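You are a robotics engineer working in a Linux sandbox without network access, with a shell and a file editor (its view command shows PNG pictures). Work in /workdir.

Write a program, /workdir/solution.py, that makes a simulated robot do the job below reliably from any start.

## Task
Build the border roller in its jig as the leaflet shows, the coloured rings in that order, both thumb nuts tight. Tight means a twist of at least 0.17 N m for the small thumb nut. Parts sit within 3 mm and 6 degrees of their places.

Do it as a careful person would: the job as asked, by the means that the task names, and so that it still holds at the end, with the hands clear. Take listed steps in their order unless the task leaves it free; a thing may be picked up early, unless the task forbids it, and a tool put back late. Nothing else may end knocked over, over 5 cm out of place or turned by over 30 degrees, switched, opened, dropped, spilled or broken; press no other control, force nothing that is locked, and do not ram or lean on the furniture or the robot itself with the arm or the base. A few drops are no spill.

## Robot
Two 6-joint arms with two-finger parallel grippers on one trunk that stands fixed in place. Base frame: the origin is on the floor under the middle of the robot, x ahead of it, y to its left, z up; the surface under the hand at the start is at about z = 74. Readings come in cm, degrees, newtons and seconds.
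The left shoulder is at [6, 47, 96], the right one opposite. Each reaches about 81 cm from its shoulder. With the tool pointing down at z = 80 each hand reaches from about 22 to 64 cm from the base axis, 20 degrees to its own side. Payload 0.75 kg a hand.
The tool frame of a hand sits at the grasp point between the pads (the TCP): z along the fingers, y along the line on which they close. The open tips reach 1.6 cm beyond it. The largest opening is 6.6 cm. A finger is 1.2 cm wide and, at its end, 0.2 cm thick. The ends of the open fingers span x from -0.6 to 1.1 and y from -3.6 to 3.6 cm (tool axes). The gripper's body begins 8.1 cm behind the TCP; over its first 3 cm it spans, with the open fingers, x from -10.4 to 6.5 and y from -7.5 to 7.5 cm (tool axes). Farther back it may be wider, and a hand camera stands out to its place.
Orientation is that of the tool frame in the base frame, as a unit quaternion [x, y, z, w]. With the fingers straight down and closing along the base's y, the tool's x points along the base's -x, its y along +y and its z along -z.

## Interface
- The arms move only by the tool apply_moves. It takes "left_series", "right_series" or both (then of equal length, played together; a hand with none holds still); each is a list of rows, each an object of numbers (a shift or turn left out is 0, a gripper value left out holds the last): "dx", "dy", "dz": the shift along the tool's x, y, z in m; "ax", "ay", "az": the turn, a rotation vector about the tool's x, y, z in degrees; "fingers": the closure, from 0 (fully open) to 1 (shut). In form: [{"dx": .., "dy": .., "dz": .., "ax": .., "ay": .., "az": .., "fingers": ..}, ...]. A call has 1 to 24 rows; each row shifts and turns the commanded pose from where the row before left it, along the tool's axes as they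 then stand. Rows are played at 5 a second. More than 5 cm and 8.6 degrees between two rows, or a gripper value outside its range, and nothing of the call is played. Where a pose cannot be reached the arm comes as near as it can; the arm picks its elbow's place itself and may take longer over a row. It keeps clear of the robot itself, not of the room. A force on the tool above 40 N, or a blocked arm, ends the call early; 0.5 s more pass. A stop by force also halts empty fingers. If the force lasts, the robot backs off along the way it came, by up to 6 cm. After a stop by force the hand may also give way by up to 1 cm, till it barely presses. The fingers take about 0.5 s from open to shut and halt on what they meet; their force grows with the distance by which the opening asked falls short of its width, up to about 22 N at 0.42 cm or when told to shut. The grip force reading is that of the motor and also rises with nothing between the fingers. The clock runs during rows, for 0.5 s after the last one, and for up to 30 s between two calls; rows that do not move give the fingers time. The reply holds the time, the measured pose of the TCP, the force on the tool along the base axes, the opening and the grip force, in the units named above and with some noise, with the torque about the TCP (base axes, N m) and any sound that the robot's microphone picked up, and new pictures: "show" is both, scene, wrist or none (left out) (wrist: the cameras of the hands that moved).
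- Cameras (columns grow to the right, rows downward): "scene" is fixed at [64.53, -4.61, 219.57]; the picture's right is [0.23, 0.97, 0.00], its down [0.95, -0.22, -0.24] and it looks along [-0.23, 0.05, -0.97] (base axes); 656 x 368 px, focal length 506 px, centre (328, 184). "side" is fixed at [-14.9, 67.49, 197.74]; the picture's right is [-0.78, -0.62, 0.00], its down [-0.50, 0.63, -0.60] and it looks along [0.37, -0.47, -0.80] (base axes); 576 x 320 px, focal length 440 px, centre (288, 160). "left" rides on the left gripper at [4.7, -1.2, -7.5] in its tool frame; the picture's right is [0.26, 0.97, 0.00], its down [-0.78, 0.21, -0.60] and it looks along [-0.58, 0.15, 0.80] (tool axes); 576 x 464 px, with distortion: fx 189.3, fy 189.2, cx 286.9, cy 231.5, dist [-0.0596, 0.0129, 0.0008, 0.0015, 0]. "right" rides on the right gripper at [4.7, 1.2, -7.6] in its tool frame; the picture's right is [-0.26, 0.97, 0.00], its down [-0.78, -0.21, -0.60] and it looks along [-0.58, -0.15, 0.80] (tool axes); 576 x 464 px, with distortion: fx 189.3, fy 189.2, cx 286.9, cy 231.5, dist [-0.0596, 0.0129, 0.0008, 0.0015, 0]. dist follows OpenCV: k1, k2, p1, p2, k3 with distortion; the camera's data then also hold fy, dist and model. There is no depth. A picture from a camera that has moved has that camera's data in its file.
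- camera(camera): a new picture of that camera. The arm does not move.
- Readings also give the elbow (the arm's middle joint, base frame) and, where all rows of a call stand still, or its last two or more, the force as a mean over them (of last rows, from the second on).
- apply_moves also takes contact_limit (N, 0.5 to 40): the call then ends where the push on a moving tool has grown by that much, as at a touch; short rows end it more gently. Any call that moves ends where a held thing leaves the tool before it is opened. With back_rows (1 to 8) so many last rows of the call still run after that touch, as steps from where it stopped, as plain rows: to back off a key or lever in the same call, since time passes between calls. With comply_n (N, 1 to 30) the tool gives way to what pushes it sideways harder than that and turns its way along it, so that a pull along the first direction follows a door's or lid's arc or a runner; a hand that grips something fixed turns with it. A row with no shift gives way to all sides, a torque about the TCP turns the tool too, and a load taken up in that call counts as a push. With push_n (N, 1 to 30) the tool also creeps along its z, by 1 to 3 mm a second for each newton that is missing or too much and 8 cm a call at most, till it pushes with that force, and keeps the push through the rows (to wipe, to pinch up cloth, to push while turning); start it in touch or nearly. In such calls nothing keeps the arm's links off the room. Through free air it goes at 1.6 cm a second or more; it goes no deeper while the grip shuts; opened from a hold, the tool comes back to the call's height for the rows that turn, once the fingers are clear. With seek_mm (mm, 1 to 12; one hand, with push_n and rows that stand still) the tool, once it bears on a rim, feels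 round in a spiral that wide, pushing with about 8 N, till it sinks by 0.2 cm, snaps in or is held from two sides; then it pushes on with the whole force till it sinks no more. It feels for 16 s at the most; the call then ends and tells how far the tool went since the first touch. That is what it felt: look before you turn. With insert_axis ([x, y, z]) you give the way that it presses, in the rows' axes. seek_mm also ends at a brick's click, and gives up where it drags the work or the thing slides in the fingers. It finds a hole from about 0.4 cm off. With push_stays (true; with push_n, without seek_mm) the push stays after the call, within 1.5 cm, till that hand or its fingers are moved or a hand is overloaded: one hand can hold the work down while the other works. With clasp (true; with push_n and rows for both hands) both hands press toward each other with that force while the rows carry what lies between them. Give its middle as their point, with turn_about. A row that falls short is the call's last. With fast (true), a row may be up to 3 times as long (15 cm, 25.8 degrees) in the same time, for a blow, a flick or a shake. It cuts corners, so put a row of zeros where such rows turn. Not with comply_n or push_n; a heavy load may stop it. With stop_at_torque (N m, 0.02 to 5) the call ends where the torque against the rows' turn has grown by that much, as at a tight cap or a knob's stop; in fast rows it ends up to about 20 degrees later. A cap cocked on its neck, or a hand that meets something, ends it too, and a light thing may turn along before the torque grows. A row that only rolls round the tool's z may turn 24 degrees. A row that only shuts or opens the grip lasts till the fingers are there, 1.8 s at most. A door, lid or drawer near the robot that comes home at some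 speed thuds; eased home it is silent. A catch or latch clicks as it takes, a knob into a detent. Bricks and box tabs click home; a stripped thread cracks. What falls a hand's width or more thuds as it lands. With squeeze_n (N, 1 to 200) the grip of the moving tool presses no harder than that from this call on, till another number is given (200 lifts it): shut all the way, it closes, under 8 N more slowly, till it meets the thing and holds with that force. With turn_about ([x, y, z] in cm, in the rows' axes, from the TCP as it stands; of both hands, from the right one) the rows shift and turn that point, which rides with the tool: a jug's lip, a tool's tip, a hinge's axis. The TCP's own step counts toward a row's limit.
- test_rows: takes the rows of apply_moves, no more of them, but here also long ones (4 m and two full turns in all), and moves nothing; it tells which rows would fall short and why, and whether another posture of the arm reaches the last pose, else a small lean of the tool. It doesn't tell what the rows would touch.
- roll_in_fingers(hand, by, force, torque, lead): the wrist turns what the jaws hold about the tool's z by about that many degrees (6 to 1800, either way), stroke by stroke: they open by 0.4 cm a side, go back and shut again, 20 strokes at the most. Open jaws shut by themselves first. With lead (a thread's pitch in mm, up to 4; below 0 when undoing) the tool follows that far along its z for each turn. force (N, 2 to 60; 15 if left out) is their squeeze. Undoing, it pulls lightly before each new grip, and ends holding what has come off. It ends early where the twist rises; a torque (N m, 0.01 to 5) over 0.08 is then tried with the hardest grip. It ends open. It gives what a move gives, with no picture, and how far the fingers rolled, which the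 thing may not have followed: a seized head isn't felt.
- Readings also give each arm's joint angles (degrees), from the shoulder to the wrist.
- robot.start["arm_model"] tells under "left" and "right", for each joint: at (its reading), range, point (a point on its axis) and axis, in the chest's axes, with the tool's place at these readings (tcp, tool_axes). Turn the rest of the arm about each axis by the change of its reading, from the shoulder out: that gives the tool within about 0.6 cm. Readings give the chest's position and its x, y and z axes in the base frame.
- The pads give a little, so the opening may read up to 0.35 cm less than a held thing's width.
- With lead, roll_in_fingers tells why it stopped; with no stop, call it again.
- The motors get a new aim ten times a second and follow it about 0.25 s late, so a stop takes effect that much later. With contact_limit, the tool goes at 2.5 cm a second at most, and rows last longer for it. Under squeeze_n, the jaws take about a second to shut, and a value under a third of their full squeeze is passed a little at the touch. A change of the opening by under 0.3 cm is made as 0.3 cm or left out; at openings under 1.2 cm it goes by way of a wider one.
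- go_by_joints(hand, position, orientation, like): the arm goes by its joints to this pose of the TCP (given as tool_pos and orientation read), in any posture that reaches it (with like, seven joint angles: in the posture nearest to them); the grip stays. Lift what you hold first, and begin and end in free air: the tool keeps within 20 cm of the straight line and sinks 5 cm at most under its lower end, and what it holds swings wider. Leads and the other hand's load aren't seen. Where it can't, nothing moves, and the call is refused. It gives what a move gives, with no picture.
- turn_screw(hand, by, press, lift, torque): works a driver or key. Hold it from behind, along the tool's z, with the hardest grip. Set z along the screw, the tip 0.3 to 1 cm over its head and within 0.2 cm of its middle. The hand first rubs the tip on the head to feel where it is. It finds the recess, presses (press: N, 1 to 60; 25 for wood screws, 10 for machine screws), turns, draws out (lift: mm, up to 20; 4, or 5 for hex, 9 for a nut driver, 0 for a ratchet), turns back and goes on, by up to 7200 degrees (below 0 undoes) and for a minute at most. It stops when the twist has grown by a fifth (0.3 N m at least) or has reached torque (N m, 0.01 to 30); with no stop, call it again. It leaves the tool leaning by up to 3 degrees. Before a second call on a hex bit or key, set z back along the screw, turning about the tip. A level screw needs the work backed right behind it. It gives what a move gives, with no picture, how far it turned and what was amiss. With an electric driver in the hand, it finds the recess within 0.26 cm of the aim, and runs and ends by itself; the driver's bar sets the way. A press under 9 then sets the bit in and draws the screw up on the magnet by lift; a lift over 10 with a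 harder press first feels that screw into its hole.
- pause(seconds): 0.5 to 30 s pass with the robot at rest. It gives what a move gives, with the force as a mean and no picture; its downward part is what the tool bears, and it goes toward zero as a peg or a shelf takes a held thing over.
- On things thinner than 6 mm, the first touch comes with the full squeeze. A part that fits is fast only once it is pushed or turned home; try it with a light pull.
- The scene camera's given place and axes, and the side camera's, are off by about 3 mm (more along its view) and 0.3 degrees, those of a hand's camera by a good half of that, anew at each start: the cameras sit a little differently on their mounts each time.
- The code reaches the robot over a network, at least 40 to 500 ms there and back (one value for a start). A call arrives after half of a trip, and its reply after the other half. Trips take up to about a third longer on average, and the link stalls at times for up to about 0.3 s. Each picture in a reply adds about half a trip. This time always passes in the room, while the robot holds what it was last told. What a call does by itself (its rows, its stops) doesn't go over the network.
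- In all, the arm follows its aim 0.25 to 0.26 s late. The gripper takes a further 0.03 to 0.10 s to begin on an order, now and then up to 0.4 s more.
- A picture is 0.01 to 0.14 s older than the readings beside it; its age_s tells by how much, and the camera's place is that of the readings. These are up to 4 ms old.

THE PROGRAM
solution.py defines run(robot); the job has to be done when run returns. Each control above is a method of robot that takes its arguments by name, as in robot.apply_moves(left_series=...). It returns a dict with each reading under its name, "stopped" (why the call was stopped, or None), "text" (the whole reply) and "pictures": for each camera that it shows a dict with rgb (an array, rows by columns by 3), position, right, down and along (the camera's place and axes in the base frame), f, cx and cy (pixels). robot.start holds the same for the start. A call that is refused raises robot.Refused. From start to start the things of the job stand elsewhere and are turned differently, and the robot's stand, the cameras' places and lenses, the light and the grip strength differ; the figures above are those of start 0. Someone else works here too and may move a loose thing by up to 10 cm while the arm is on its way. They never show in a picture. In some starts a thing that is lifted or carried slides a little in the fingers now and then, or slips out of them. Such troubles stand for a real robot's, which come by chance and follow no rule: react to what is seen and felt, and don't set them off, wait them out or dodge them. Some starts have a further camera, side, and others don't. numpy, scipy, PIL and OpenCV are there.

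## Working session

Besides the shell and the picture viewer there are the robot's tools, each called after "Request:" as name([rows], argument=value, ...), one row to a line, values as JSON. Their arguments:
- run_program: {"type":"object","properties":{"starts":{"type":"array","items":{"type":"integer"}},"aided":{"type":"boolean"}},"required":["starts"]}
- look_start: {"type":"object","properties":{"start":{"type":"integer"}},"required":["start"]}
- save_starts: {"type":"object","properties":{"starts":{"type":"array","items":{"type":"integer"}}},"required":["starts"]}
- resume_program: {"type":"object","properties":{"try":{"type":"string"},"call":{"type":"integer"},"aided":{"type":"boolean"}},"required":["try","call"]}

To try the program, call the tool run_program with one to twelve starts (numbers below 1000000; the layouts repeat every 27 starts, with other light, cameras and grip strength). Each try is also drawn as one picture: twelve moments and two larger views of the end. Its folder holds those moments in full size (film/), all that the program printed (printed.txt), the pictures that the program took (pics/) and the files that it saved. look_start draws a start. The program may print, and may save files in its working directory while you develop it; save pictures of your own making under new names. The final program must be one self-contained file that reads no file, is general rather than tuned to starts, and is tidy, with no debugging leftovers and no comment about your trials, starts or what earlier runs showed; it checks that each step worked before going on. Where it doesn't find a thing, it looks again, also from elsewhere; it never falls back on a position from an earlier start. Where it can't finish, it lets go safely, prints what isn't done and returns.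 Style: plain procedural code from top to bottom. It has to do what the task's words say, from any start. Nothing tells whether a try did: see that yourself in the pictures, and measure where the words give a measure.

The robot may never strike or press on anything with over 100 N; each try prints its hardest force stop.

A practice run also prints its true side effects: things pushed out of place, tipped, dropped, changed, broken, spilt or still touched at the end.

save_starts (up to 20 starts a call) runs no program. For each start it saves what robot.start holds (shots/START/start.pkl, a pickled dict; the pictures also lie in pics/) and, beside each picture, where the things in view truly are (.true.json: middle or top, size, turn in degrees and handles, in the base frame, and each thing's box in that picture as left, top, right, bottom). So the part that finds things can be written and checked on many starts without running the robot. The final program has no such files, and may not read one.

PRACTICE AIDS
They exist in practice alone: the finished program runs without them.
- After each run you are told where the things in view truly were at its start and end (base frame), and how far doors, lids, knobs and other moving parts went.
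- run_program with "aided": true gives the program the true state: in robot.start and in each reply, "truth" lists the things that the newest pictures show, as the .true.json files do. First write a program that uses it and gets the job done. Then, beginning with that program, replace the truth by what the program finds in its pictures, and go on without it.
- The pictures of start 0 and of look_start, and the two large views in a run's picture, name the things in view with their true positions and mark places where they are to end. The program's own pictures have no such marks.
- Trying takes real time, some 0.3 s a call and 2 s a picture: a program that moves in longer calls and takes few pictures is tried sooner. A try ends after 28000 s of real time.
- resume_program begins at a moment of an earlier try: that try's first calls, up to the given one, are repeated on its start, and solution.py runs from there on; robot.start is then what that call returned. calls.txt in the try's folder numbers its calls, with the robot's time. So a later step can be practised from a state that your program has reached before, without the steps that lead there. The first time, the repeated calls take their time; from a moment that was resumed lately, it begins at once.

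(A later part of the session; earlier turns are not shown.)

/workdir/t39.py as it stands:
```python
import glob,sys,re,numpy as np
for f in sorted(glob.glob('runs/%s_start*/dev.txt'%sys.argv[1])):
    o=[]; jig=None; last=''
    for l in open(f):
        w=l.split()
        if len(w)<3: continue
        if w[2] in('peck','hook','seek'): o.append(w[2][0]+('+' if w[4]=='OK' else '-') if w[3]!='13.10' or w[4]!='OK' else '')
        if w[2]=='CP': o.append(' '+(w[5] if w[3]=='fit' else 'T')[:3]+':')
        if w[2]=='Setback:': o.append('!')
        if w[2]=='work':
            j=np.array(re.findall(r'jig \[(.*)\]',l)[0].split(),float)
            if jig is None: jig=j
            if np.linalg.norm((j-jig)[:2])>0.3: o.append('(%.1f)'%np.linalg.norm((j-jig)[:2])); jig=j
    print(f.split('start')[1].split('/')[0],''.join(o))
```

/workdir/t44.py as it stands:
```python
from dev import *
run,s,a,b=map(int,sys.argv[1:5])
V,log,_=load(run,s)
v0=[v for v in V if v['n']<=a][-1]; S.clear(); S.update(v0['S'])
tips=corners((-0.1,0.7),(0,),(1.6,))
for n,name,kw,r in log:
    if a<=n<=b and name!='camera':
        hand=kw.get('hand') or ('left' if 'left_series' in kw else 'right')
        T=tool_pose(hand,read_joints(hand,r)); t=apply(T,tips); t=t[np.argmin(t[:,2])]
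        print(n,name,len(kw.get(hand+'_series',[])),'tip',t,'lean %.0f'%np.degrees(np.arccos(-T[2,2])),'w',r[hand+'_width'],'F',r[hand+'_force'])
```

Request:
run_program(starts=[0,5,7,6,16,17,18,19,21,23,24,25])

```text
start 0: the program ran to its end; ended at 1747 s after 420 calls; force stops 0; side effects: none; picture: runs/033_start0/film.png
truly, at the start (base frame, cm): white bush middle [25.6, 6.1, 75.3], turned 26.0 degrees; square core middle [54.8, 15.2, 79.1], turned -169.0 degrees; black bar ring middle [37.7, 40.0, 75.3], turned -55.0 degrees; red dot ring middle [43.1, -15.4, 75.4], turned 57.0 degrees; yellow diamond ring middle [35.1, 30.1, 75.4], turned -162.0 degrees; green leaf ring middle [40.4, -31.3, 75.7], turned -88.0 degrees; yellow diamond ring middle [55.3, 24.4, 75.4], turned 161.0 degrees; red dot ring middle [44.1, 19.2, 75.4], turned 109.0 degrees; black bar ring middle [52.2, -4.3, 75.3], turned -5.0 degrees; end disc middle [55.1, -29.5, 75.3], turned -5.0 degrees; white bush middle [30.4, -6.0, 75.3], turned 118.0 degrees; blue side plate middle [50.5, -21.5, 76.0], turned -90.0 degrees; small thumb nut middle [36.7, -7.1, 75.6], turned 26.0 degrees; small thumb nut middle [51.9, -14.0, 75.6], turned -4.0 degrees; blue roller frame middle [44.5, 0.4, 81.4], turned -90.0 degrees; roller work board middle [41.0, 4.0, 76.0], turned -90.0 degrees
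truly, at the end (base frame, cm): white bush middle [25.6, 6.1, 75.3], turned 26.0 degrees; square core middle [61.9, 15.0, 78.5], turned -172.0 degrees; black bar ring middle [37.7, 40.0, 75.3], turned -55.0 degrees; red dot ring middle [43.1, -15.4, 75.4], turned 57.0 degrees; yellow diamond ring middle [35.1, 30.1, 75.4], turned -162.0 degrees; green leaf ring middle [40.4, -31.3, 75.7], turned -88.0 degrees; yellow diamond ring middle [55.3, 24.4, 75.4], turned 161.0 degrees; red dot ring middle [44.1, 19.2, 75.4], turned 109.0 degrees; black bar ring middle [52.2, -4.3, 75.3], turned -5.0 degrees; end disc middle [55.1, -29.5, 75.3], turned -5.0 degrees; white bush middle [44.4, 8.2, 76.0], turned 132.0 degrees; blue side plate middle [50.5, -21.5, 76.0], turned -90.0 degrees; small thumb nut middle [36.7, -7.1, 75.6], turned 26.0 degrees; small thumb nut middle [51.9, -14.0, 75.6], turned -4.0 degrees
57 Setback: the core has slipped in the left hand
97 Setback: the core is not on the frame
137 Setback: the core is not on the frame
177 Setback: the core is not on the frame
217 Setback: the core is not on the frame
257 Setback: the core is not on the frame
297 Setback: the core is not on the frame
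337 Setback: the core is not on the frame
377 Setback: the core is not on the frame
417 Setback: the core is not on the frame
420 Not done: fit the core, fit the black ring, fit the red ring, fit the yellow ring, fit the green ring, fit the yellow ring, fit the red ring, fit the black ring, fit the end disc, fit the bush, fit the side plate, fit the nut, fit the nut, tighten a nut, tighten a nut.
real 1570 s

start 5: the program ran to its end; ended at 1578 s after 693 calls; force stops 0; side effects: none; picture: runs/033_start5/film.png
truly, at the start (base frame, cm): white bush middle [28.1, -4.0, 74.4], turned 87.0 degrees; square core middle [59.3, 11.5, 79.1], turned -46.0 degrees; black bar ring middle [45.5, 30.5, 75.3], turned -90.0 degrees; red dot ring middle [34.9, -23.2, 75.4], turned -97.0 degrees; yellow diamond ring middle [37.7, 25.9, 75.4], turned -165.0 degrees; green leaf ring middle [32.4, -37.2, 75.7], turned -72.0 degrees; yellow diamond ring middle [61.5, 22.8, 75.4], turned -62.0 degrees; red dot ring middle [44.5, 12.5, 75.4], turned -25.0 degrees; black bar ring middle [35.3, -12.4, 75.3], turned 76.0 degrees; end disc middle [43.1, -34.7, 75.3], turned 98.0 degrees; white bush middle [42.5, -16.1, 75.3], turned 111.0 degrees; blue side plate middle [55.5, -26.5, 76.0], turned -90.0 degrees; small thumb nut middle [59.8, -10.2, 75.6], turned 23.0 degrees; small thumb nut middle [44.1, -8.9, 75.6], turned -84.0 degrees; blue roller frame middle [49.5, -4.6, 81.4], turned -90.0 degrees; roller work board middle [46.0, -1.0, 76.0], turned -90.0 degrees
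truly, at the end (base frame, cm): white bush middle [51.1, 4.5, 75.9], turned -158.0 degrees; square core middle [51.0, 4.5, 80.5], turned -38.0 degrees; black bar ring middle [51.0, 4.5, 83.5], turned -39.0 degrees; red dot ring middle [51.0, 4.5, 82.6], turned -129.0 degrees; yellow diamond ring middle [51.0, 4.5, 81.6], turned -129.0 degrees; green leaf ring middle [51.0, 4.5, 80.3], turned -128.0 degrees; yellow diamond ring middle [51.0, 4.5, 79.0], turned -126.0 degrees; red dot ring middle [51.0, 4.5, 78.0], turned -36.0 degrees; black bar ring middle [51.0, 4.5, 77.1], turned 54.0 degrees; end disc middle [51.0, 4.6, 84.3], turned -128.0 degrees; white bush middle [51.0, 4.5, 85.2], turned 55.0 degrees; blue side plate middle [51.0, 2.2, 86.0], turned -92.0 degrees; small thumb nut middle [50.9, -0.2, 87.0], turned -4.0 degrees; small thumb nut middle [51.1, 4.5, 87.0], turned -99.0 degrees
186 Setback: the fingers missed the green ring
506 Setback: the right arm did not get there: stopped in row 14 (right hand): the held thing left the tool; the commanded pose is now the measured one
516 Setback: a pose is beyond the reach of the right arm
693 The roller is built and both nuts are tight.
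real 2483 s

start 7: the program ran to its end; ended at 1535 s after 710 calls; force stops 0; side effects: none; picture: runs/033_start7/film.png
truly, at the start (base frame, cm): white bush middle [28.3, -2.1, 74.4], turned 116.0 degrees; square core middle [57.9, 8.8, 79.1], turned -5.0 degrees; black bar ring middle [42.0, 32.0, 75.3], turned 103.0 degrees; red dot ring middle [36.4, -3.0, 75.4], turned 106.0 degrees; yellow diamond ring middle [33.2, 22.0, 75.4], turned -163.0 degrees; green leaf ring middle [34.9, -33.5, 75.7], turned -103.0 degrees; yellow diamond ring middle [54.5, 24.4, 75.4], turned 136.0 degrees; red dot ring middle [45.3, 10.0, 75.4], turned -116.0 degrees; black bar ring middle [33.8, -13.0, 75.3], turned 163.0 degrees; end disc middle [48.8, -36.1, 75.3], turned 97.0 degrees; white bush middle [54.3, 1.1, 75.3], turned -153.0 degrees; blue side plate middle [55.5, -26.5, 76.0], turned -90.0 degrees; small thumb nut middle [56.8, -7.8, 75.6], turned 2.0 degrees; small thumb nut middle [60.9, -17.1, 75.6], turned 177.0 degrees; blue roller frame middle [49.5, -4.6, 81.4], turned -90.0 degrees; roller work board middle [46.0, -1.0, 76.0], turned -90.0 degrees
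truly, at the end (base frame, cm): white bush middle [50.0, 3.2, 75.9], turned -126.0 degrees; square core middle [49.9, 3.2, 80.5], turned -45.0 degrees; black bar ring middle [50.0, 3.3, 83.5], turned -46.0 degrees; red dot ring middle [50.0, 3.2, 78.0], turned 135.0 degrees; yellow diamond ring middle [49.9, 3.2, 81.6], turned 134.0 degrees; green leaf ring middle [49.9, 3.2, 80.3], turned -136.0 degrees; yellow diamond ring middle [49.9, 3.2, 79.0], turned 135.0 degrees; red dot ring middle [49.9, 3.3, 82.6], turned -136.0 degrees; black bar ring middle [50.0, 3.2, 77.1], turned 135.0 degrees; end disc middle [49.9, 3.2, 84.3], turned -136.0 degrees; white bush middle [50.0, 3.2, 85.2], turned 155.0 degrees; blue side plate middle [49.9, 0.9, 86.0], turned -91.0 degrees; small thumb nut middle [50.0, 3.2, 87.0], turned -58.0 degrees; small thumb nut middle [49.8, -1.5, 87.0], turned -179.0 degrees
710 The roller is built and both nuts are tight.
real 2417 s

start 6: the program ran to its end; ended at 1397 s after 656 calls; force stops 0; side effects: none; picture: runs/033_start6/film.png
truly, at the start (base frame, cm): white bush middle [33.8, 5.0, 75.3], turned -169.0 degrees; square core middle [57.6, 11.3, 79.1], turned -177.0 degrees; black bar ring middle [46.8, 34.2, 75.3], turned -174.0 degrees; red dot ring middle [48.4, -20.5, 75.4], turned -13.0 degrees; yellow diamond ring middle [30.7, 21.4, 75.4], turned 145.0 degrees; green leaf ring middle [35.1, -38.7, 75.7], turned 67.0 degrees; yellow diamond ring middle [57.4, 23.2, 75.4], turned -62.0 degrees; red dot ring middle [44.5, 12.5, 75.4], turned -25.0 degrees; black bar ring middle [34.2, -14.0, 75.3], turned 143.0 degrees; end disc middle [44.2, -34.3, 75.3], turned 133.0 degrees; white bush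 middle [34.2, -1.9, 75.3], turned -163.0 degrees; blue side plate middle [55.5, -26.5, 76.0], turned -90.0 degrees; small thumb nut middle [59.0, -14.1, 75.6], turned 48.0 degrees; small thumb nut middle [55.9, -19.2, 75.6], turned 88.0 degrees; blue roller frame middle [49.5, -4.6, 81.4], turned -90.0 degrees; roller work board middle [46.0, -1.0, 76.0], turned -90.0 degrees
truly, at the end (base frame, cm): white bush middle [49.8, 3.2, 85.2], turned 123.0 degrees; square core middle [49.8, 3.2, 80.5], turned 129.0 degrees; black bar ring middle [49.8, 3.2, 83.5], turned 40.0 degrees; red dot ring middle [49.8, 3.1, 82.6], turned -51.0 degrees; yellow diamond ring middle [49.8, 3.2, 81.6], turned 39.0 degrees; green leaf ring middle [49.7, 3.2, 80.3], turned 129.0 degrees; yellow diamond ring middle [49.8, 3.2, 79.0], turned -141.0 degrees; red dot ring middle [49.8, 3.2, 78.0], turned -141.0 degrees; black bar ring middle [49.8, 3.2, 77.1], turned 129.0 degrees; end disc middle [49.8, 3.2, 84.3], turned 130.0 degrees; white bush middle [49.8, 3.2, 75.9], turned 178.0 degrees; blue side plate middle [49.6, 0.9, 86.0], turned -92.0 degrees; small thumb nut middle [49.6, -1.5, 87.0], turned 42.0 degrees; small thumb nut middle [49.8, 3.2, 87.0], turned 73.0 degrees
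656 The roller is built and both nuts are tight.
real 2243 s

start 16: the program ran to its end; ended at 1736 s after 689 calls; force stops 0; side effects: none; picture: runs/033_start16/film.png
truly, at the start (base frame, cm): white bush middle [28.2, 6.6, 74.4], turned -25.0 degrees; square core middle [59.2, 9.3, 79.1], turned -51.0 degrees; black bar ring middle [43.5, 34.3, 75.3], turned -104.0 degrees; red dot ring middle [56.8, -15.5, 75.4], turned -111.0 degrees; yellow diamond ring middle [32.4, 21.6, 75.4], turned -124.0 degrees; green leaf ring middle [37.6, -35.8, 75.7], turned 175.0 degrees; yellow diamond ring middle [57.8, 26.0, 75.4], turned -13.0 degrees; red dot ring middle [44.5, 12.5, 75.4], turned -25.0 degrees; black bar ring middle [33.4, -21.8, 75.3], turned 56.0 degrees; end disc middle [44.7, -33.5, 75.3], turned 99.0 degrees; white bush middle [34.0, -1.7, 75.3], turned 136.0 degrees; blue side plate middle [55.5, -26.5, 76.0], turned -90.0 degrees; small thumb nut middle [61.2, -4.7, 75.6], turned -131.0 degrees; small thumb nut middle [59.1, 2.5, 75.6], turned -141.0 degrees; blue roller frame middle [49.5, -4.6, 81.4], turned -90.0 degrees; roller work board middle [46.0, -1.0, 76.0], turned -90.0 degrees
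truly, at the end (base frame, cm): white bush middle [49.7, 3.2, 85.2], turned 96.0 degrees; square core middle [49.7, 3.2, 80.5], turned -59.0 degrees; black bar ring middle [49.7, 3.2, 77.1], turned 122.0 degrees; red dot ring middle [49.7, 3.2, 82.6], turned -149.0 degrees; yellow diamond ring middle [49.7, 3.2, 81.6], turned 121.0 degrees; green leaf ring middle [49.7, 3.2, 80.3], turned -149.0 degrees; yellow diamond ring middle [49.7, 3.2, 79.0], turned -59.0 degrees; red dot ring middle [49.7, 3.2, 78.0], turned -59.0 degrees; black bar ring middle [49.7, 3.2, 83.5], turned 31.0 degrees; end disc middle [49.8, 3.2, 84.3], turned -149.0 degrees; white bush middle [49.7, 3.2, 75.9], turned 160.0 degrees; blue side plate middle [49.7, 0.8, 86.0], turned -92.0 degrees; small thumb nut middle [49.7, 3.2, 87.0], turned -177.0 degrees; small thumb nut middle [49.5, -1.5, 87.0], turned -105.0 degrees
689 The roller is built and both nuts are tight.
real 2691 s

start 17: the program ran to its end; ended at 1531 s after 728 calls; force stops 0; side effects: none; picture: runs/033_start17/film.png
truly, at the start (base frame, cm): white bush middle [28.5, 1.1, 74.4], turned -170.0 degrees; square core middle [57.2, 9.9, 79.1], turned 138.0 degrees; black bar ring middle [45.5, 30.5, 75.3], turned -90.0 degrees; red dot ring middle [34.4, -10.7, 75.4], turned 5.0 degrees; yellow diamond ring middle [30.4, 21.6, 75.4], turned 79.0 degrees; green leaf ring middle [33.0, -28.4, 75.7], turned -141.0 degrees; yellow diamond ring middle [59.3, 20.6, 75.4], turned -144.0 degrees; red dot ring middle [44.2, 17.2, 75.4], turned 82.0 degrees; black bar ring middle [42.8, -18.4, 75.3], turned -173.0 degrees; end disc middle [63.3, -32.4, 75.0], turned -64.0 degrees; white bush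 middle [56.0, -11.1, 75.3], turned -111.0 degrees; blue side plate middle [55.5, -26.5, 76.0], turned -90.0 degrees; small thumb nut middle [63.4, -11.6, 74.7], turned 86.0 degrees; small thumb nut middle [58.3, -17.8, 75.6], turned 118.0 degrees; blue roller frame middle [49.5, -4.6, 81.4], turned -90.0 degrees; roller work board middle [46.0, -1.0, 76.0], turned -90.0 degrees
truly, at the end (base frame, cm): square core middle [49.7, 3.3, 80.5], turned 128.0 degrees; black bar ring middle [49.7, 3.3, 77.1], turned 128.0 degrees; red dot ring middle [49.7, 3.3, 78.0], turned 38.0 degrees; yellow diamond ring middle [49.7, 3.4, 81.6], turned -52.0 degrees; green leaf ring middle [49.7, 3.3, 80.3], turned -142.0 degrees; yellow diamond ring middle [49.7, 3.3, 79.0], turned -142.0 degrees; red dot ring middle [49.7, 3.3, 82.6], turned 38.0 degrees; black bar ring middle [49.7, 3.3, 83.5], turned -52.0 degrees; end disc middle [49.7, 3.3, 84.3], turned -53.0 degrees; white bush middle [49.7, 3.3, 85.2], turned 166.0 degrees; blue side plate middle [49.6, 0.9, 86.0], turned -92.0 degrees; small thumb nut middle [49.7, 3.3, 87.0], turned 105.0 degrees; small thumb nut middle [49.5, -1.4, 87.0], turned 118.0 degrees
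292 Setback: the red ring is not where it was
728 The roller is built and both nuts are tight.
real 2293 s

start 18: the program ran to its end; ended at 1420 s after 660 calls; force stops 0; side effects: none; picture: runs/033_start18/film.png
truly, at the start (base frame, cm): white bush middle [31.9, 21.8, 75.3], turned 144.0 degrees; square core middle [55.8, 16.9, 79.1], turned -5.0 degrees; black bar ring middle [45.1, 32.3, 75.3], turned -161.0 degrees; red dot ring middle [40.9, -20.5, 75.4], turned -92.0 degrees; yellow diamond ring middle [28.3, 31.0, 75.4], turned 125.0 degrees; green leaf ring middle [29.8, -26.7, 75.7], turned 129.0 degrees; yellow diamond ring middle [53.5, 31.1, 75.4], turned 86.0 degrees; red dot ring middle [39.9, 20.7, 75.4], turned -53.0 degrees; black bar ring middle [29.3, 0.0, 75.3], turned 75.0 degrees; end disc middle [50.4, -30.1, 75.3], turned -86.0 degrees; white bush middle [37.3, -4.0, 75.3], turned -76.0 degrees; blue side plate middle [50.5, -21.5, 76.0], turned -90.0 degrees; small thumb nut middle [52.2, -1.3, 75.6], turned -110.0 degrees; small thumb nut middle [50.9, -11.9, 75.6], turned 148.0 degrees; blue roller frame middle [44.5, 0.4, 81.4], turned -90.0 degrees; roller work board middle [41.0, 4.0, 76.0], turned -90.0 degrees
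truly, at the end (base frame, cm): white bush middle [44.7, 8.2, 85.2], turned -138.0 degrees; square core middle [44.7, 8.2, 80.5], turned -43.0 degrees; black bar ring middle [44.6, 8.2, 83.5], turned -133.0 degrees; red dot ring middle [44.7, 8.1, 82.6], turned -133.0 degrees; yellow diamond ring middle [44.7, 8.2, 81.6], turned 137.0 degrees; green leaf ring middle [44.6, 8.2, 80.3], turned -133.0 degrees; yellow diamond ring middle [44.6, 8.2, 79.0], turned 48.0 degrees; red dot ring middle [44.7, 8.2, 78.0], turned -43.0 degrees; black bar ring middle [44.7, 8.1, 77.1], turned 139.0 degrees; end disc middle [44.7, 8.2, 84.3], turned 47.0 degrees; white bush middle [44.7, 8.2, 75.9], turned -74.0 degrees; blue side plate middle [44.5, 5.9, 86.0], turned -92.0 degrees; small thumb nut middle [44.5, 3.5, 87.0], turned -154.0 degrees; small thumb nut middle [44.7, 8.2, 87.0], turned 61.0 degrees
21 Setback: the bush is not where it was
660 The roller is built and both nuts are tight.
real 2315 s

start 19: the program ran to its end; ended at 1860 s after 772 calls; force stops 0; side effects: none; picture: runs/033_start19/film.png
truly, at the start (base frame, cm): white bush middle [28.2, 14.4, 74.4], turned -177.0 degrees; square core middle [51.1, 21.1, 79.1], turned -123.0 degrees; black bar ring middle [48.2, 40.4, 75.3], turned -13.0 degrees; red dot ring middle [62.4, -9.0, 75.3], turned 101.0 degrees; yellow diamond ring middle [39.9, 30.6, 75.4], turned -8.0 degrees; green leaf ring middle [36.3, -27.9, 75.7], turned -79.0 degrees; yellow diamond ring middle [61.4, 25.4, 75.4], turned -74.0 degrees; red dot ring middle [43.5, 13.4, 75.4], turned 4.0 degrees; black bar ring middle [36.0, -15.0, 75.3], turned -12.0 degrees; end disc middle [49.4, -32.5,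 75.3], turned 46.0 degrees; white bush middle [36.5, -7.0, 75.3], turned -94.0 degrees; blue side plate middle [55.5, -21.5, 76.0], turned -90.0 degrees; small thumb nut middle [44.6, -7.8, 75.6], turned 120.0 degrees; small thumb nut middle [58.0, 6.4, 75.6], turned 50.0 degrees; blue roller frame middle [49.5, 0.4, 81.4], turned -90.0 degrees; roller work board middle [46.0, 4.0, 76.0], turned -90.0 degrees
truly, at the end (base frame, cm): white bush middle [49.7, 8.2, 85.2], turned 144.0 degrees; square core middle [49.7, 8.2, 80.5], turned 135.0 degrees; black bar ring middle [49.7, 8.2, 77.1], turned -45.0 degrees; red dot ring middle [49.7, 8.2, 82.6], turned 45.0 degrees; yellow diamond ring middle [49.7, 8.2, 81.6], turned -135.0 degrees; green leaf ring middle [49.7, 8.2, 80.3], turned -45.0 degrees; yellow diamond ring middle [49.7, 8.2, 79.0], turned -135.0 degrees; red dot ring middle [49.7, 8.2, 78.0], turned -45.0 degrees; black bar ring middle [49.7, 8.2, 83.5], turned -45.0 degrees; end disc middle [49.7, 8.3, 84.3], turned 45.0 degrees; white bush middle [49.8, 8.2, 75.9], turned -80.0 degrees; blue side plate middle [49.6, 5.8, 86.0], turned -92.0 degrees; small thumb nut middle [49.5, 3.5, 87.0], turned 114.0 degrees; small thumb nut middle [49.7, 8.2, 87.0], turned 124.0 degrees
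189 Setback: the green ring is not where it was
772 The roller is built and both nuts are tight.
real 2943 s

start 21: the program ran to its end; ended at 1643 s after 798 calls; force stops 0; side effects: none; picture: runs/033_start21/film.png
truly, at the start (base frame, cm): white bush middle [30.1, 4.6, 75.3], turned 27.0 degrees; square core middle [60.7, 15.0, 79.1], turned -26.0 degrees; black bar ring middle [50.3, 27.2, 75.3], turned -173.0 degrees; red dot ring middle [45.6, -21.3, 75.4], turned 117.0 degrees; yellow diamond ring middle [30.3, 21.4, 75.4], turned -13.0 degrees; green leaf ring middle [36.0, -34.3, 75.7], turned -61.0 degrees; yellow diamond ring middle [59.1, 26.4, 75.4], turned -95.0 degrees; red dot ring middle [49.9, 16.2, 75.4], turned 95.0 degrees; black bar ring middle [33.6, -11.5, 75.3], turned 135.0 degrees; end disc middle [51.0, -36.0, 75.3], turned 83.0 degrees; white bush middle [56.5, -17.6, 75.3], turned 159.0 degrees; blue side plate middle [55.5, -26.5, 76.0], turned -90.0 degrees; small thumb nut middle [33.3, -23.7, 75.6], turned 17.0 degrees; small thumb nut middle [61.0, -8.5, 75.6], turned 128.0 degrees; blue roller frame middle [49.5, -4.6, 81.4], turned -90.0 degrees; roller work board middle [46.0, -1.0, 76.0], turned -90.0 degrees
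truly, at the end (base frame, cm): white bush middle [50.1, 3.5, 85.2], turned 121.0 degrees; square core middle [50.1, 3.6, 80.5], turned -38.0 degrees; black bar ring middle [50.1, 3.6, 83.5], turned 53.0 degrees; red dot ring middle [50.1, 3.5, 82.6], turned -127.0 degrees; yellow diamond ring middle [50.0, 3.6, 81.6], turned 53.0 degrees; green leaf ring middle [50.1, 3.6, 80.3], turned -37.0 degrees; yellow diamond ring middle [50.1, 3.5, 79.0], turned -126.0 degrees; red dot ring middle [50.1, 3.6, 78.0], turned 54.0 degrees; black bar ring middle [50.1, 3.6, 77.1], turned 144.0 degrees; end disc middle [50.1, 3.5, 84.3], turned 53.0 degrees; white bush middle [50.1, 3.6, 75.9], turned 167.0 degrees; blue side plate middle [49.9, 1.2, 86.0], turned -92.0 degrees; small thumb nut middle [50.0, 3.6, 87.0], turned -49.0 degrees; small thumb nut middle [49.9, -1.1, 87.0], turned 108.0 degrees
450 Setback: a pose is beyond the reach of the left arm
798 The roller is built and both nuts are tight.
real 2562 s

start 23: the program ran to its end; ended at 1630 s after 788 calls; force stops 0; side effects: none; picture: runs/033_start23/film.png
truly, at the start (base frame, cm): white bush middle [32.0, 11.7, 75.3], turned -36.0 degrees; square core middle [57.6, 17.7, 79.1], turned -92.0 degrees; black bar ring middle [42.4, 36.0, 75.3], turned -53.0 degrees; red dot ring middle [34.2, -10.5, 75.4], turned -5.0 degrees; yellow diamond ring middle [31.9, 30.2, 75.4], turned 167.0 degrees; green leaf ring middle [63.7, -26.5, 75.4], turned 20.0 degrees; yellow diamond ring middle [56.2, 31.7, 75.4], turned -47.0 degrees; red dot ring middle [48.7, 17.4, 75.4], turned -101.0 degrees; black bar ring middle [35.3, -18.6, 75.3], turned 52.0 degrees; end disc middle [55.8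, -31.7, 75.3], turned 48.0 degrees; white bush middle [33.8, 4.6, 75.3], turned 32.0 degrees; blue side plate middle [55.5, -21.5, 76.0], turned -90.0 degrees; small thumb nut middle [42.0, -6.9, 75.6], turned -168.0 degrees; small thumb nut middle [34.5, -4.1, 75.6], turned 85.0 degrees; blue roller frame middle [49.5, 0.4, 81.4], turned -90.0 degrees; roller work board middle [46.0, 4.0, 76.0], turned -90.0 degrees
truly, at the end (base frame, cm): white bush middle [49.9, 8.1, 85.2], turned -81.0 degrees; square core middle [49.9, 8.1, 80.5], turned -138.0 degrees; black bar ring middle [49.9, 8.1, 77.1], turned 133.0 degrees; red dot ring middle [49.9, 8.1, 78.0], turned 42.0 degrees; yellow diamond ring middle [49.8, 8.1, 81.6], turned 42.0 degrees; green leaf ring middle [49.9, 8.1, 80.3], turned 42.0 degrees; yellow diamond ring middle [49.9, 8.1, 79.0], turned -137.0 degrees; red dot ring middle [49.9, 8.1, 82.6], turned -138.0 degrees; black bar ring middle [49.9, 8.1, 83.5], turned 42.0 degrees; end disc middle [49.9, 8.1, 84.3], turned 42.0 degrees; white bush middle [49.9, 8.0, 75.9], turned 23.0 degrees; blue side plate middle [49.8, 5.7, 86.0], turned -93.0 degrees; small thumb nut middle [49.9, 8.0, 87.0], turned 177.0 degrees; small thumb nut middle [49.7, 3.3, 87.0], turned 88.0 degrees
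309 Setback: the black ring is not where it was
788 The roller is built and both nuts are tight.
real 2526 s

start 24: the program ran to its end; ended at 1628 s after 752 calls; force stops 0; side effects: none; picture: runs/033_start24/film.png
truly, at the start (base frame, cm): white bush middle [31.3, 3.7, 75.3], turned -86.0 degrees; square core middle [54.5, 12.5, 79.1], turned -90.0 degrees; black bar ring middle [46.0, 27.6, 75.3], turned -61.0 degrees; red dot ring middle [60.8, -13.1, 75.4], turned -35.0 degrees; yellow diamond ring middle [36.0, 21.5, 75.4], turned -64.0 degrees; green leaf ring middle [37.8, -30.2, 75.7], turned 177.0 degrees; yellow diamond ring middle [60.8, 20.7, 75.4], turned -86.0 degrees; red dot ring middle [44.5, 12.5, 75.4], turned -25.0 degrees; black bar ring middle [45.4, -22.3, 75.3], turned -25.0 degrees; end disc middle [46.8, -38.4, 75.3], turned -26.0 degrees; white bush middle [59.0, -0.9, 75.3], turned -166.0 degrees; blue side plate middle [55.5, -26.5, 76.0], turned -90.0 degrees; small thumb nut middle [43.6, -11.2, 75.6], turned -18.0 degrees; small thumb nut middle [37.5, -17.8, 75.6], turned -5.0 degrees; blue roller frame middle [49.5, -4.6, 81.4], turned -90.0 degrees; roller work board middle [46.0, -1.0, 76.0], turned -90.0 degrees
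truly, at the end (base frame, cm): white bush middle [49.8, 3.1, 75.9], turned -126.0 degrees; square core middle [49.8, 3.1, 80.5], turned -146.0 degrees; black bar ring middle [49.8, 3.1, 77.1], turned 124.0 degrees; red dot ring middle [49.8, 3.1, 82.6], turned -56.0 degrees; yellow diamond ring middle [49.8, 3.2, 81.6], turned -146.0 degrees; green leaf ring middle [49.8, 3.2, 80.3], turned -147.0 degrees; yellow diamond ring middle [49.8, 3.1, 79.0], turned -147.0 degrees; red dot ring middle [49.8, 3.1, 78.0], turned -56.0 degrees; black bar ring middle [49.8, 3.1, 83.5], turned -56.0 degrees; end disc middle [49.8, 3.2, 84.3], turned -56.0 degrees; white bush middle [49.8, 3.1, 85.2], turned -148.0 degrees; blue side plate middle [49.7, 0.7, 86.0], turned -92.0 degrees; small thumb nut middle [49.6, -1.5, 87.0], turned -29.0 degrees; small thumb nut middle [49.8, 3.2, 87.0], turned -95.0 degrees
244 Setback: the yellow ring is not where it was
752 The roller is built and both nuts are tight.
real 2570 s

start 25: the program ran to its end; ended at 1652 s after 711 calls; force stops 0; side effects: none; picture: runs/033_start25/film.png
truly, at the start (base frame, cm): white bush middle [30.3, 6.7, 75.3], turned -107.0 degrees; square core middle [53.9, 8.9, 79.1], turned -174.0 degrees; black bar ring middle [43.5, 32.6, 75.3], turned 14.0 degrees; red dot ring middle [43.4, -11.8, 75.4], turned -88.0 degrees; yellow diamond ring middle [31.0, 22.1, 75.4], turned 116.0 degrees; green leaf ring middle [36.0, -38.8, 75.7], turned 140.0 degrees; yellow diamond ring middle [63.3, 25.2, 75.1], turned -89.0 degrees; red dot ring middle [43.9, 9.8, 75.4], turned -106.0 degrees; black bar ring middle [37.8, -23.4, 75.3], turned -150.0 degrees; end disc middle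 [48.3, -38.7, 75.3], turned -108.0 degrees; white bush middle [36.5, 1.0, 75.3], turned -90.0 degrees; blue side plate middle [55.5, -26.5, 76.0], turned -90.0 degrees; small thumb nut middle [33.0, -4.1, 75.6], turned -35.0 degrees; small thumb nut middle [58.1, 1.8, 75.6], turned -22.0 degrees; blue roller frame middle [49.5, -4.6, 81.4], turned -90.0 degrees; roller work board middle [46.0, -1.0, 76.0], turned -90.0 degrees
truly, at the end (base frame, cm): white bush middle [50.4, 3.5, 85.2], turned -171.0 degrees; square core middle [50.4, 3.5, 80.5], turned -148.0 degrees; black bar ring middle [50.4, 3.5, 77.1], turned -145.0 degrees; red dot ring middle [50.4, 3.5, 82.6], turned 32.0 degrees; yellow diamond ring middle [50.4, 3.5, 79.0], turned 33.0 degrees; green leaf ring middle [50.4, 3.5, 80.3], turned -147.0 degrees; yellow diamond ring middle [50.4, 3.5, 81.6], turned -148.0 degrees; red dot ring middle [50.4, 3.5, 78.0], turned -146.0 degrees; black bar ring middle [50.4, 3.5, 83.5], turned -58.0 degrees; end disc middle [50.4, 3.5, 84.3], turned 33.0 degrees; white bush middle [50.4, 3.5, 75.9], turned -82.0 degrees; blue side plate middle [50.3, 1.1, 86.0], turned -93.0 degrees; small thumb nut middle [50.4, 3.5, 87.0], turned -50.0 degrees; small thumb nut middle [50.2, -1.2, 87.0], turned 35.0 degrees
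117 Setback: the black ring is not where it was
711 The roller is built and both nuts are tight.
real 2530 s
```

```bash
cd /workdir; python t39.py 033; awk '$1>=44 && $1<=100' runs/033_start0/dev.txt | cut -c1-170; python t44.py 33 0 48 59; grep -h "past False" runs/033_*/dev.txt
```

```text
0  bus:p+ cor:! cor:! cor:! cor:! cor:! cor:! cor:! cor:! cor:! cor:!
16  bus:p+ cor:p-p+ bla: bla:h+ red:h+ yel:h+ gre:h+ yel:h+ red:h-h+ bla:h-h+ end:h+ bus:p+ sid:p- nut:p- nut: nut: T:
17  bus:p-p+ cor:p-p-p-p+ bla:h-h+ red:h+ yel:h+ gre:h-h+ yel:h-h+ red:! red:h-h+ bla:h+ end:h+ bus:p+ sid: nut: nut: nut:p- T:
18  bus:! bus:p+ cor:p+ bla:h-h+ red:h+ yel:h+ gre:h-h-h+ yel:h+ red:h+ bla:h+ end:h+ bus:p+ sid:p- nut:p- nut: nut:p- T:
19  bus:p+ cor:p+ bla:h+ red:h+ yel:h-h-h-h-h+ gre:! gre:h-h-h+ yel:h+ red:h-h-h+ bla:h-h+ end:h+ bus:p+ sid: nut: nut: nut: T:
21  bus:p+ cor:p-p+ bla:h+ red:h-h-h-h+ yel:h-h-h-h-h-h-h-s-h+ gre:h+ yel:h+ red:h-h+ bla:h+ end:h+ bus:! bus:p+ sid:p-p- nut:p- nut:(0.3)(0.3) nut: T:
23  bus:p-p-p-s+ cor:p+ bla:h-h-h+ red:h-h+ yel:h-h-h+ gre:h-h+ yel:h+ red:h+ bla:! bla:h-h-h+ end:h+ bus:p-p-p-s+ sid: nut:p- nut: nut:p- T:
24  bus:p+ cor:p-p-p-s+ bla: bla:h+ red:h+ yel:h-h+ gre:h+ yel:! yel:h+ red:h+ bla:h+ end:h+ bus:p-p-p-p-p-s+ sid:p- nut:p-p- nut: nut:p- T:
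25  bus:p-p+ cor:p-p-p+ bla: bla:! bla:h-h+ red:h+ yel:h-h-h+ gre:h+ yel:h-h+ red:h+ bla:h+ end:h+ bus:p+ sid: nut:p- nut:(0.6)(0.4) nut:p- T:(0.3)
5  bus:p+ cor:p+ bla:h+ red:h+ yel:h-h+ gre:! gre:h-h+ yel:h+ red:h+ bla:h+ end:h+ bus:p-p+ sid:p- nut: nut:! nut:(1.8)! nut: nut:p- T:(0.4)
6  bus:p+ cor:p+ bla:h-h+ red:h+ yel:h-h-h+ gre:h+ yel:h-h+ red:h+ bla:h+ end:h+ bus:p+ sid:p- nut: nut: nut:p- T:
7  bus:p+ cor:p-p-p-s+ bla: bla:h+ red:h+ yel:h-h+ gre:h+ yel:h+ red:h+ bla:h+ end:h+ bus:p-p+ sid:p- nut: nut: nut:p-p- T:(0.3)
  44  123      held 0.67 [ 0.05 -0.02 -0.09  1.15 -0.   -0.68]
  44  123      past True 0.95 tilt 2.90
  47  131      work 0.57 moved [-0.11  0.13  0.09  1.14] jig [41.41  3.84 75.05]
  47  131      axle 0.66 [-0.05 -0.02  0.32]
  47  131      colour 0.81
  47  131 CP fit the core real 291
  47  131  plan core 0.88 left [55.13 15.   74.96]
  48  134      again 0.68 [ 0.09  0.03 -0.06  0.34  0.07  1.57]
  50  138      again 0.41 [-0.03  0.05  0.08  0.17  0.03 -0.12]
  55  145      held 0.42 [-0.01  0.02  0.14  0.75 -0.18  0.6 ]
  55  145  took 1.94 22.10 [ 0.06  0.02  0.12  0.74 -0.23  0.61]
  56  148    TEXT ['stopped in row 6 (left hand): the held thing left the tool; the commanded pose is now the measured one']
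  57  148 Setback: the core has slipped in the left hand
  57  148 CP fit the core real 305
  59  153  list 1 False 13
  60  158  list 2 False 13
  61  165  list 3 False 13
  68  190  list 10 False 13
  76  220  list 17 False 13
  83  252  list 23 False 13
  90  283  list 29 False 13
  92  300      work 0.58 moved [-0.01 -0.17 -0.22 -0.35] jig [41.38  3.85 74.87]
  92  300      axle 0.24 [-0.01 -0.02  0.21]
  92  300      colour 0.34
  93  305      work 0.51 moved [ 0.02 -0.07 -0.01 -0.87] jig [41.29  3.79 74.89]
  93  305      axle 0.17 [ 0.02  0.05 -0.12]
  93  305      colour 0.27
  96  317      work 0.63 moved [0.07 0.07 0.   0.45] jig [41.39  3.81 74.84]
  96  317      axle 0.15 [0.02 0.01 0.15]
  96  317      colour 0.20
  97  322      work 0.60 moved [-0.04  0.03  0.1   0.19] jig [41.38  3.83 74.92]
  97  322      axle 0.19 [-0.08 -0.01 -0.28]
  97  322      colour 0.21
  97  322 Setback: the core is not on the frame
  97  322 CP fit the core real 466
  99  332  list 1 False 13
 100  336  list 2 False 13
48 apply_moves 8 tip [55.09 15.16 86.18] lean 30 w 3.36 F [-7.6, 3.1, 1.2]
49 go_by_joints 0 tip [55.05 15.15 86.18] lean 30 w 3.36 F [-1.8, 0.5, -1.1]
50 apply_moves 8 tip [55.21 15.1  80.2 ] lean 30 w 3.36 F [1.1, 0.7, 2.7]
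51 apply_moves 2 tip [55.11 15.12 79.22] lean 30 w 3.36 F [0.7, -0.3, 2.1]
52 apply_moves 2 tip [55.27 15.02 79.08] lean 30 w 3.36 F [-6.5, 3.3, 1.5]
53 apply_moves 2 tip [55.2  15.04 79.05] lean 30 w 3.36 F [8.5, -4.3, -2.8]
54 apply_moves 2 tip [55.17 15.02 79.01] lean 30 w 1.94 F [8.0, -2.9, 0.1]
55 apply_moves 6 tip [55.22 15.1  81.92] lean 29 w 1.94 F [0.4, 0.7, -6.0]
56 apply_moves 23 tip [55.31 14.93 95.62] lean 29 w 0.0 F [0.1, 1.0, 0.1]
57 go_by_joints 0 tip [55.38 14.91 95.56] lean 29 w 0.0 F [7.2, -3.1, 1.0]
58 apply_moves 2 tip [55.32 14.91 95.56] lean 29 w 3.1 F [-1.5, 1.2, -2.1]
59 apply_moves 13 tip [46.49 20.57 94.91] lean 0 w 6.59 F [7.8, -5.4, -0.1]
```

View /workdir/runs/033_start0/film.png

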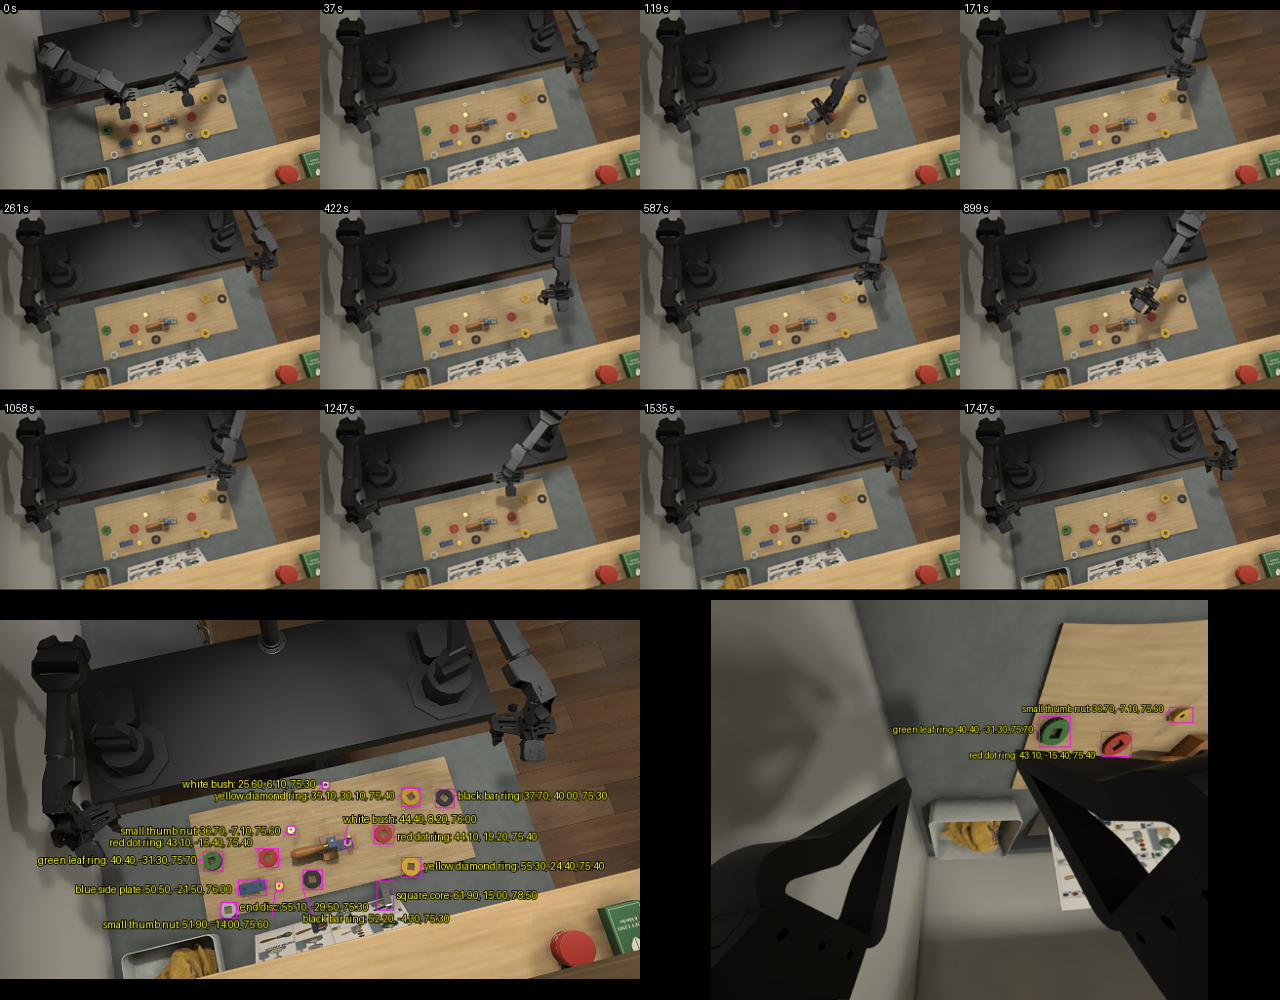

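```bash
cd /workdir; grep -H "has slipped\|left the tool" runs/0[23]*/dev.txt | grep -v TEXT | cut -c1-140; for a in "31 13 63 68" "31 0 89 94" "31 8 219 224"; do echo "== $a"; python t44.py $a; done
```

```text
runs/024_start6/dev.txt:1329 3563 Setback: the left arm was stopped: stopped in row 16 (left hand): the held thing left the tool; the comman
runs/030_start9/dev.txt: 814 1750 Setback: the left arm was stopped: stopped in row 16 (left hand): the held thing left the tool; the comman
runs/031_start0/dev.txt:  93  223 Setback: the black ring has slipped in the right hand
runs/031_start13/dev.txt:  67  147 Setback: the core has slipped in the left hand
runs/031_start2/dev.txt: 561 1142 Setback: the left arm was stopped: stopped in row 15 (left hand): the held thing left the tool; the comman
runs/031_start8/dev.txt: 223  430 Setback: the yellow ring has slipped in the left hand
runs/033_start0/dev.txt:  57  148 Setback: the core has slipped in the left hand
runs/033_start5/dev.txt: 506 1115 Setback: the right arm did not get there: stopped in row 14 (right hand): the held thing left the tool; th
== 31 13 63 68
63 apply_moves 2 tip [53.77 12.3  78.95] lean 30 w 3.48 F [-4.2, 3.8, 2.9]
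64 apply_moves 2 tip [53.79 12.29 78.92] lean 30 w 1.91 F [-6.6, 5.8, 2.8]
65 apply_moves 6 tip [53.82 12.37 81.78] lean 30 w 1.91 F [2.0, -1.4, -4.5]
66 apply_moves 21 tip [53.87 12.13 94.72] lean 30 w 0.0 F [1.2, -0.6, 0.4]
67 go_by_joints 0 tip [53.82 12.13 94.7 ] lean 30 w 0.0 F [-1.6, 2.1, -2.7]
68 apply_moves 2 tip [53.86 12.17 94.72] lean 30 w 3.1 F [0.6, -1.6, -0.4]
== 31 0 89 94
89 apply_moves 2 tip [52.56 -4.74 75.18] lean 19 w 6.59 F [10.7, 8.5, -3.4]
90 apply_moves 2 tip [52.6  -4.73 75.19] lean 20 w 5.17 F [12.1, 8.5, 1.1]
91 apply_moves 6 tip [52.76 -4.77 78.44] lean 19 w 5.17 F [3.3, 3.1, -4.5]
92 apply_moves 24 tip [33.21 -0.45 80.26] lean 20 w 0.0 F [0.0, 0.1, 1.6]
93 go_by_joints 0 tip [33.19 -0.5  80.19] lean 20 w 0.0 F [0.8, -0.3, -2.1]
94 apply_moves 2 tip [33.25 -0.41 80.22] lean 20 w 3.1 F [1.5, 3.2, -1.4]
== 31 8 219 224
219 apply_moves 2 tip [40.24 24.92 75.22] lean 30 w 6.45 F [2.3, 0.2, 2.9]
220 apply_moves 2 tip [40.24 24.92 75.22] lean 30 w 5.12 F [2.9, -0.1, 2.0]
221 apply_moves 6 tip [40.17 24.95 78.28] lean 29 w 5.12 F [4.3, -1.8, -5.1]
222 apply_moves 24 tip [49.16  2.86 90.44] lean 29 w 0.0 F [0.3, -0.8, 1.6]
223 go_by_joints 0 tip [49.17  2.86 90.42] lean 29 w 0.0 F [2.4, -3.0, -0.1]
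224 apply_moves 2 tip [49.16  2.87 90.41] lean 29 w 3.1 F [4.2, -2.6, 0.4]
```

```bash
cd /workdir; awk '$1>=455 && $1<=545' runs/033_start5/dev.txt | cut -c1-130; python t44.py 33 5 494 518; awk '$1>=440 && $1<=452' runs/033_start21/dev.txt | cut -c1-130
```

```text
 457 1003    stroke right 120.00 twist 0.12 w 2.21 [-0.1   0.2   0.44]
 461 1016    stroke right 120.00 twist 0.11 w 2.24 [-0.2   0.19 -0.08]
 465 1029    stroke right 120.00 twist 0.11 w 2.24 [-0.23  0.25 -0.13]
 467 1036      work 0.63 moved [ 0.06  0.04 -0.03 -0.35] jig [46.82 -0.51 75.03]
 467 1036      nut 0.10
 469 1042    stroke right 95.00 twist 0.08 w 2.24 [-0.19  0.14 -0.03]
 474 1047    felt [0.08 0.06 0.08 0.08 0.09 0.11]
 476 1054      work 0.65 moved [-0.02 -0.02  0.03  0.47] jig [46.82 -0.49 75.06]
 476 1054      nut 0.06
 478 1060    stroke right 95.00 twist 0.10 w 2.24 [-0.22  0.14 -0.09]
 483 1065    felt [0.1  0.09 0.09 0.13 0.14 0.1 ]
 485 1072      work 0.63 moved [ 0.02  0.03 -0.03 -0.25] jig [46.82 -0.48 75.03]
 485 1072      nut 0.04
 487 1078    stroke right 95.00 twist 0.09 w 2.24 [-0.18  0.12 -0.07]
 492 1083    felt [0.09 0.07 0.05 0.09 0.1  0.12]
 494 1090      work 0.65 moved [ 0.02  0.02  0.01 -0.09] jig [46.84 -0.47 75.04]
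 494 1090      nut 0.02
 496 1096    stroke right 95.00 twist 0.30 w 2.29 [-0.21  0.11 -0.07]
 501 1101    felt [0.3  0.21 0.1  0.21 0.32 0.36]
 503 1108      work 0.63 moved [ 0.03  0.02 -0.04 -0.55] jig [46.83 -0.49 75.  ]
 503 1108      nut 0.01
 505 1114    TEXT ['stopped in row 14 (right hand): the held thing left the tool; the commanded pose is now the measured one']
 506 1115 Setback: the right arm did not get there: stopped in row 14 (right hand): the held thing left the tool; the commanded po
 506 1115 CP fit the nut real 1697
 509 1124      work 0.58 moved [ 0.86  1.1  -0.    3.14] jig [48.01  0.56 75.01]
 509 1124      nut 0.01
 512 1132    stroke right 95.00 twist 0.08 w 3.09 [-0.05 -0.05 -0.16]
 516 1136 Setback: a pose is beyond the reach of the right arm
 516 1136 CP fit the nut real 1713
 518 1146      work 0.65 moved [ 0.03  0.09  0.02 -0.21] jig [48.07  0.61 75.01]
 518 1146      nut 0.00
 521 1153    stroke right 85.00 twist 0.04 w 3.09 [0.09 0.07 0.01]
 526 1158    felt [0.04 0.01 0.05 0.05 0.09 0.1 ]
 527 1164      work 0.60 moved [ 0.01 -0.02 -0.01 -0.18] jig [48.03  0.59 75.01]
 527 1164      nut 0.01
 529 1170    stroke right 85.00 twist 0.18 w 2.24 [ 0.02 -0.   -0.03]
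 534 1174    felt [0.18 0.31 0.35 0.32 0.23 0.12]
 536 1181      work 0.63 moved [ 0.22 -0.08  0.03 -2.25] jig [48.01  0.59 75.03]
 536 1181      nut 0.01
 538 1187    stroke right 85.00 twist 0.11 w 2.24 [-0.14  0.02 -0.08]
 543 1192    felt [0.11 0.21 0.38 0.35 0.29 0.23]
 545 1198      work 0.62 moved [ 0.03  0.   -0.02 -0.14] jig [48.02  0.58 75.01]
 545 1198      nut 0.01
494 apply_moves 24 tip [50.31 -1.11 86.87] lean 38 w 3.33 F [-10.2, -6.1, -0.2]
495 apply_moves 2 tip [50.31 -1.1  86.91] lean 38 w 2.24 F [-0.5, -0.6, 2.4]
496 apply_moves 17 tip [50.11 -0.89 86.85] lean 38 w 2.29 F [-5.2, -6.7, 0.9]
497 apply_moves 1 tip [50.19 -0.84 86.87] lean 38 w 2.29 F [-5.6, -8.4, 0.2]
498 apply_moves 1 tip [50.17 -0.84 86.87] lean 38 w 2.26 F [-5.2, -7.7, 0.9]
499 apply_moves 1 tip [50.16 -0.84 86.85] lean 38 w 2.24 F [-4.6, -8.2, 0.1]
500 apply_moves 1 tip [50.18 -0.82 86.87] lean 38 w 2.24 F [-5.2, -7.5, 0.6]
501 apply_moves 1 tip [50.09 -0.81 86.88] lean 38 w 2.26 F [-6.8, -11.3, 0.9]
502 apply_moves 2 tip [50.1  -0.79 86.84] lean 38 w 3.35 F [-6.2, -9.5, 1.0]
503 apply_moves 24 tip [50.24 -0.96 86.83] lean 38 w 3.35 F [-9.8, -6.4, -0.3]
504 apply_moves 2 tip [50.28 -0.94 86.84] lean 38 w 2.26 F [1.0, 1.3, 1.0]
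505 apply_moves 17 tip [50.16 -0.95 86.63] lean 38 w 0.0 F [-0.3, -0.5, 0.5]
506 go_by_joints 0 tip [50.13 -0.97 86.61] lean 38 w 0.0 F [1.1, 1.9, -0.9]
507 apply_moves 2 tip [50.06 -1.06 86.57] lean 37 w 3.09 F [-0.8, -1.0, -0.8]
508 apply_moves 24 tip [50.34 -1.19 93.01] lean 38 w 3.09 F [12.6, 9.6, 0.6]
509 apply_moves 4 tip [50.33 -1.22 90.2 ] lean 38 w 3.09 F [12.3, 7.6, 0.6]
510 go_by_joints 0 tip [50.33 -1.3  90.06] lean 38 w 3.09 F [-3.9, -2.7, -2.1]
511 apply_moves 8 tip [51.5  -0.11 86.84] lean 38 w 3.09 F [-9.9, -7.1, 0.0]
512 apply_moves 17 tip [51.42  0.07 86.71] lean 38 w 3.09 F [-5.1, -7.4, 1.1]
513 apply_moves 1 tip [51.35  0.19 86.82] lean 38 w 3.09 F [-4.0, -6.1, 1.1]
514 apply_moves 1 tip [51.39  0.11 86.78] lean 38 w 3.09 F [-6.0, -8.4, -0.4]
515 apply_moves 1 tip [51.4   0.17 86.68] lean 38 w 3.09 F [-6.7, -9.4, 0.2]
516 apply_moves 1 tip [51.52  0.11 86.7 ] lean 38 w 3.09 F [-6.7, -10.2, 0.5]
517 apply_moves 24 tip [46.79 -4.19 91.65] lean 24 w 3.09 F [8.5, 7.0, -0.6]
518 apply_moves 13 tip [51.56 -0.06 89.87] lean 37 w 3.09 F [-11.2, -8.3, -1.3]
 441  830    hook 9.88 OK f-0.08 l0.04 z-0.83 t0.2,-0.1 y0.3 hd 18
 442  831      held 0.75 [-0.01 -0.01 -0.02  0.    0.02 -0.17]
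 442  831      past True 0.81 tilt 0.22
 444  834      work 0.55 moved [-0.03 -0.02  0.02 -0.01] jig [46.29 -0.65 74.94]
 444  834      axle 0.84 [-0.03 -0.04 -0.  ]
 444  834      colour 0.62
 444  834 CP fit the bush real 1183
 444  834  plan bush 0.00 None None
 447  851      again 0.39 [-0.16 -0.09 -0.19 -5.13  4.31 -5.1 ]
 449  854      again 0.53 [-0.22  0.03  0.08  3.48 40.28  1.99]
 450  857 Setback: a pose is beyond the reach of the left arm
 450  857 CP fit the bush real 1199
 450  857  plan bush 0.84 left [30.18  4.9  74.92]
 451  864      again 0.48 [ 0.11 -0.22 -0.36 -0.13  0.04 -0.  ]
```

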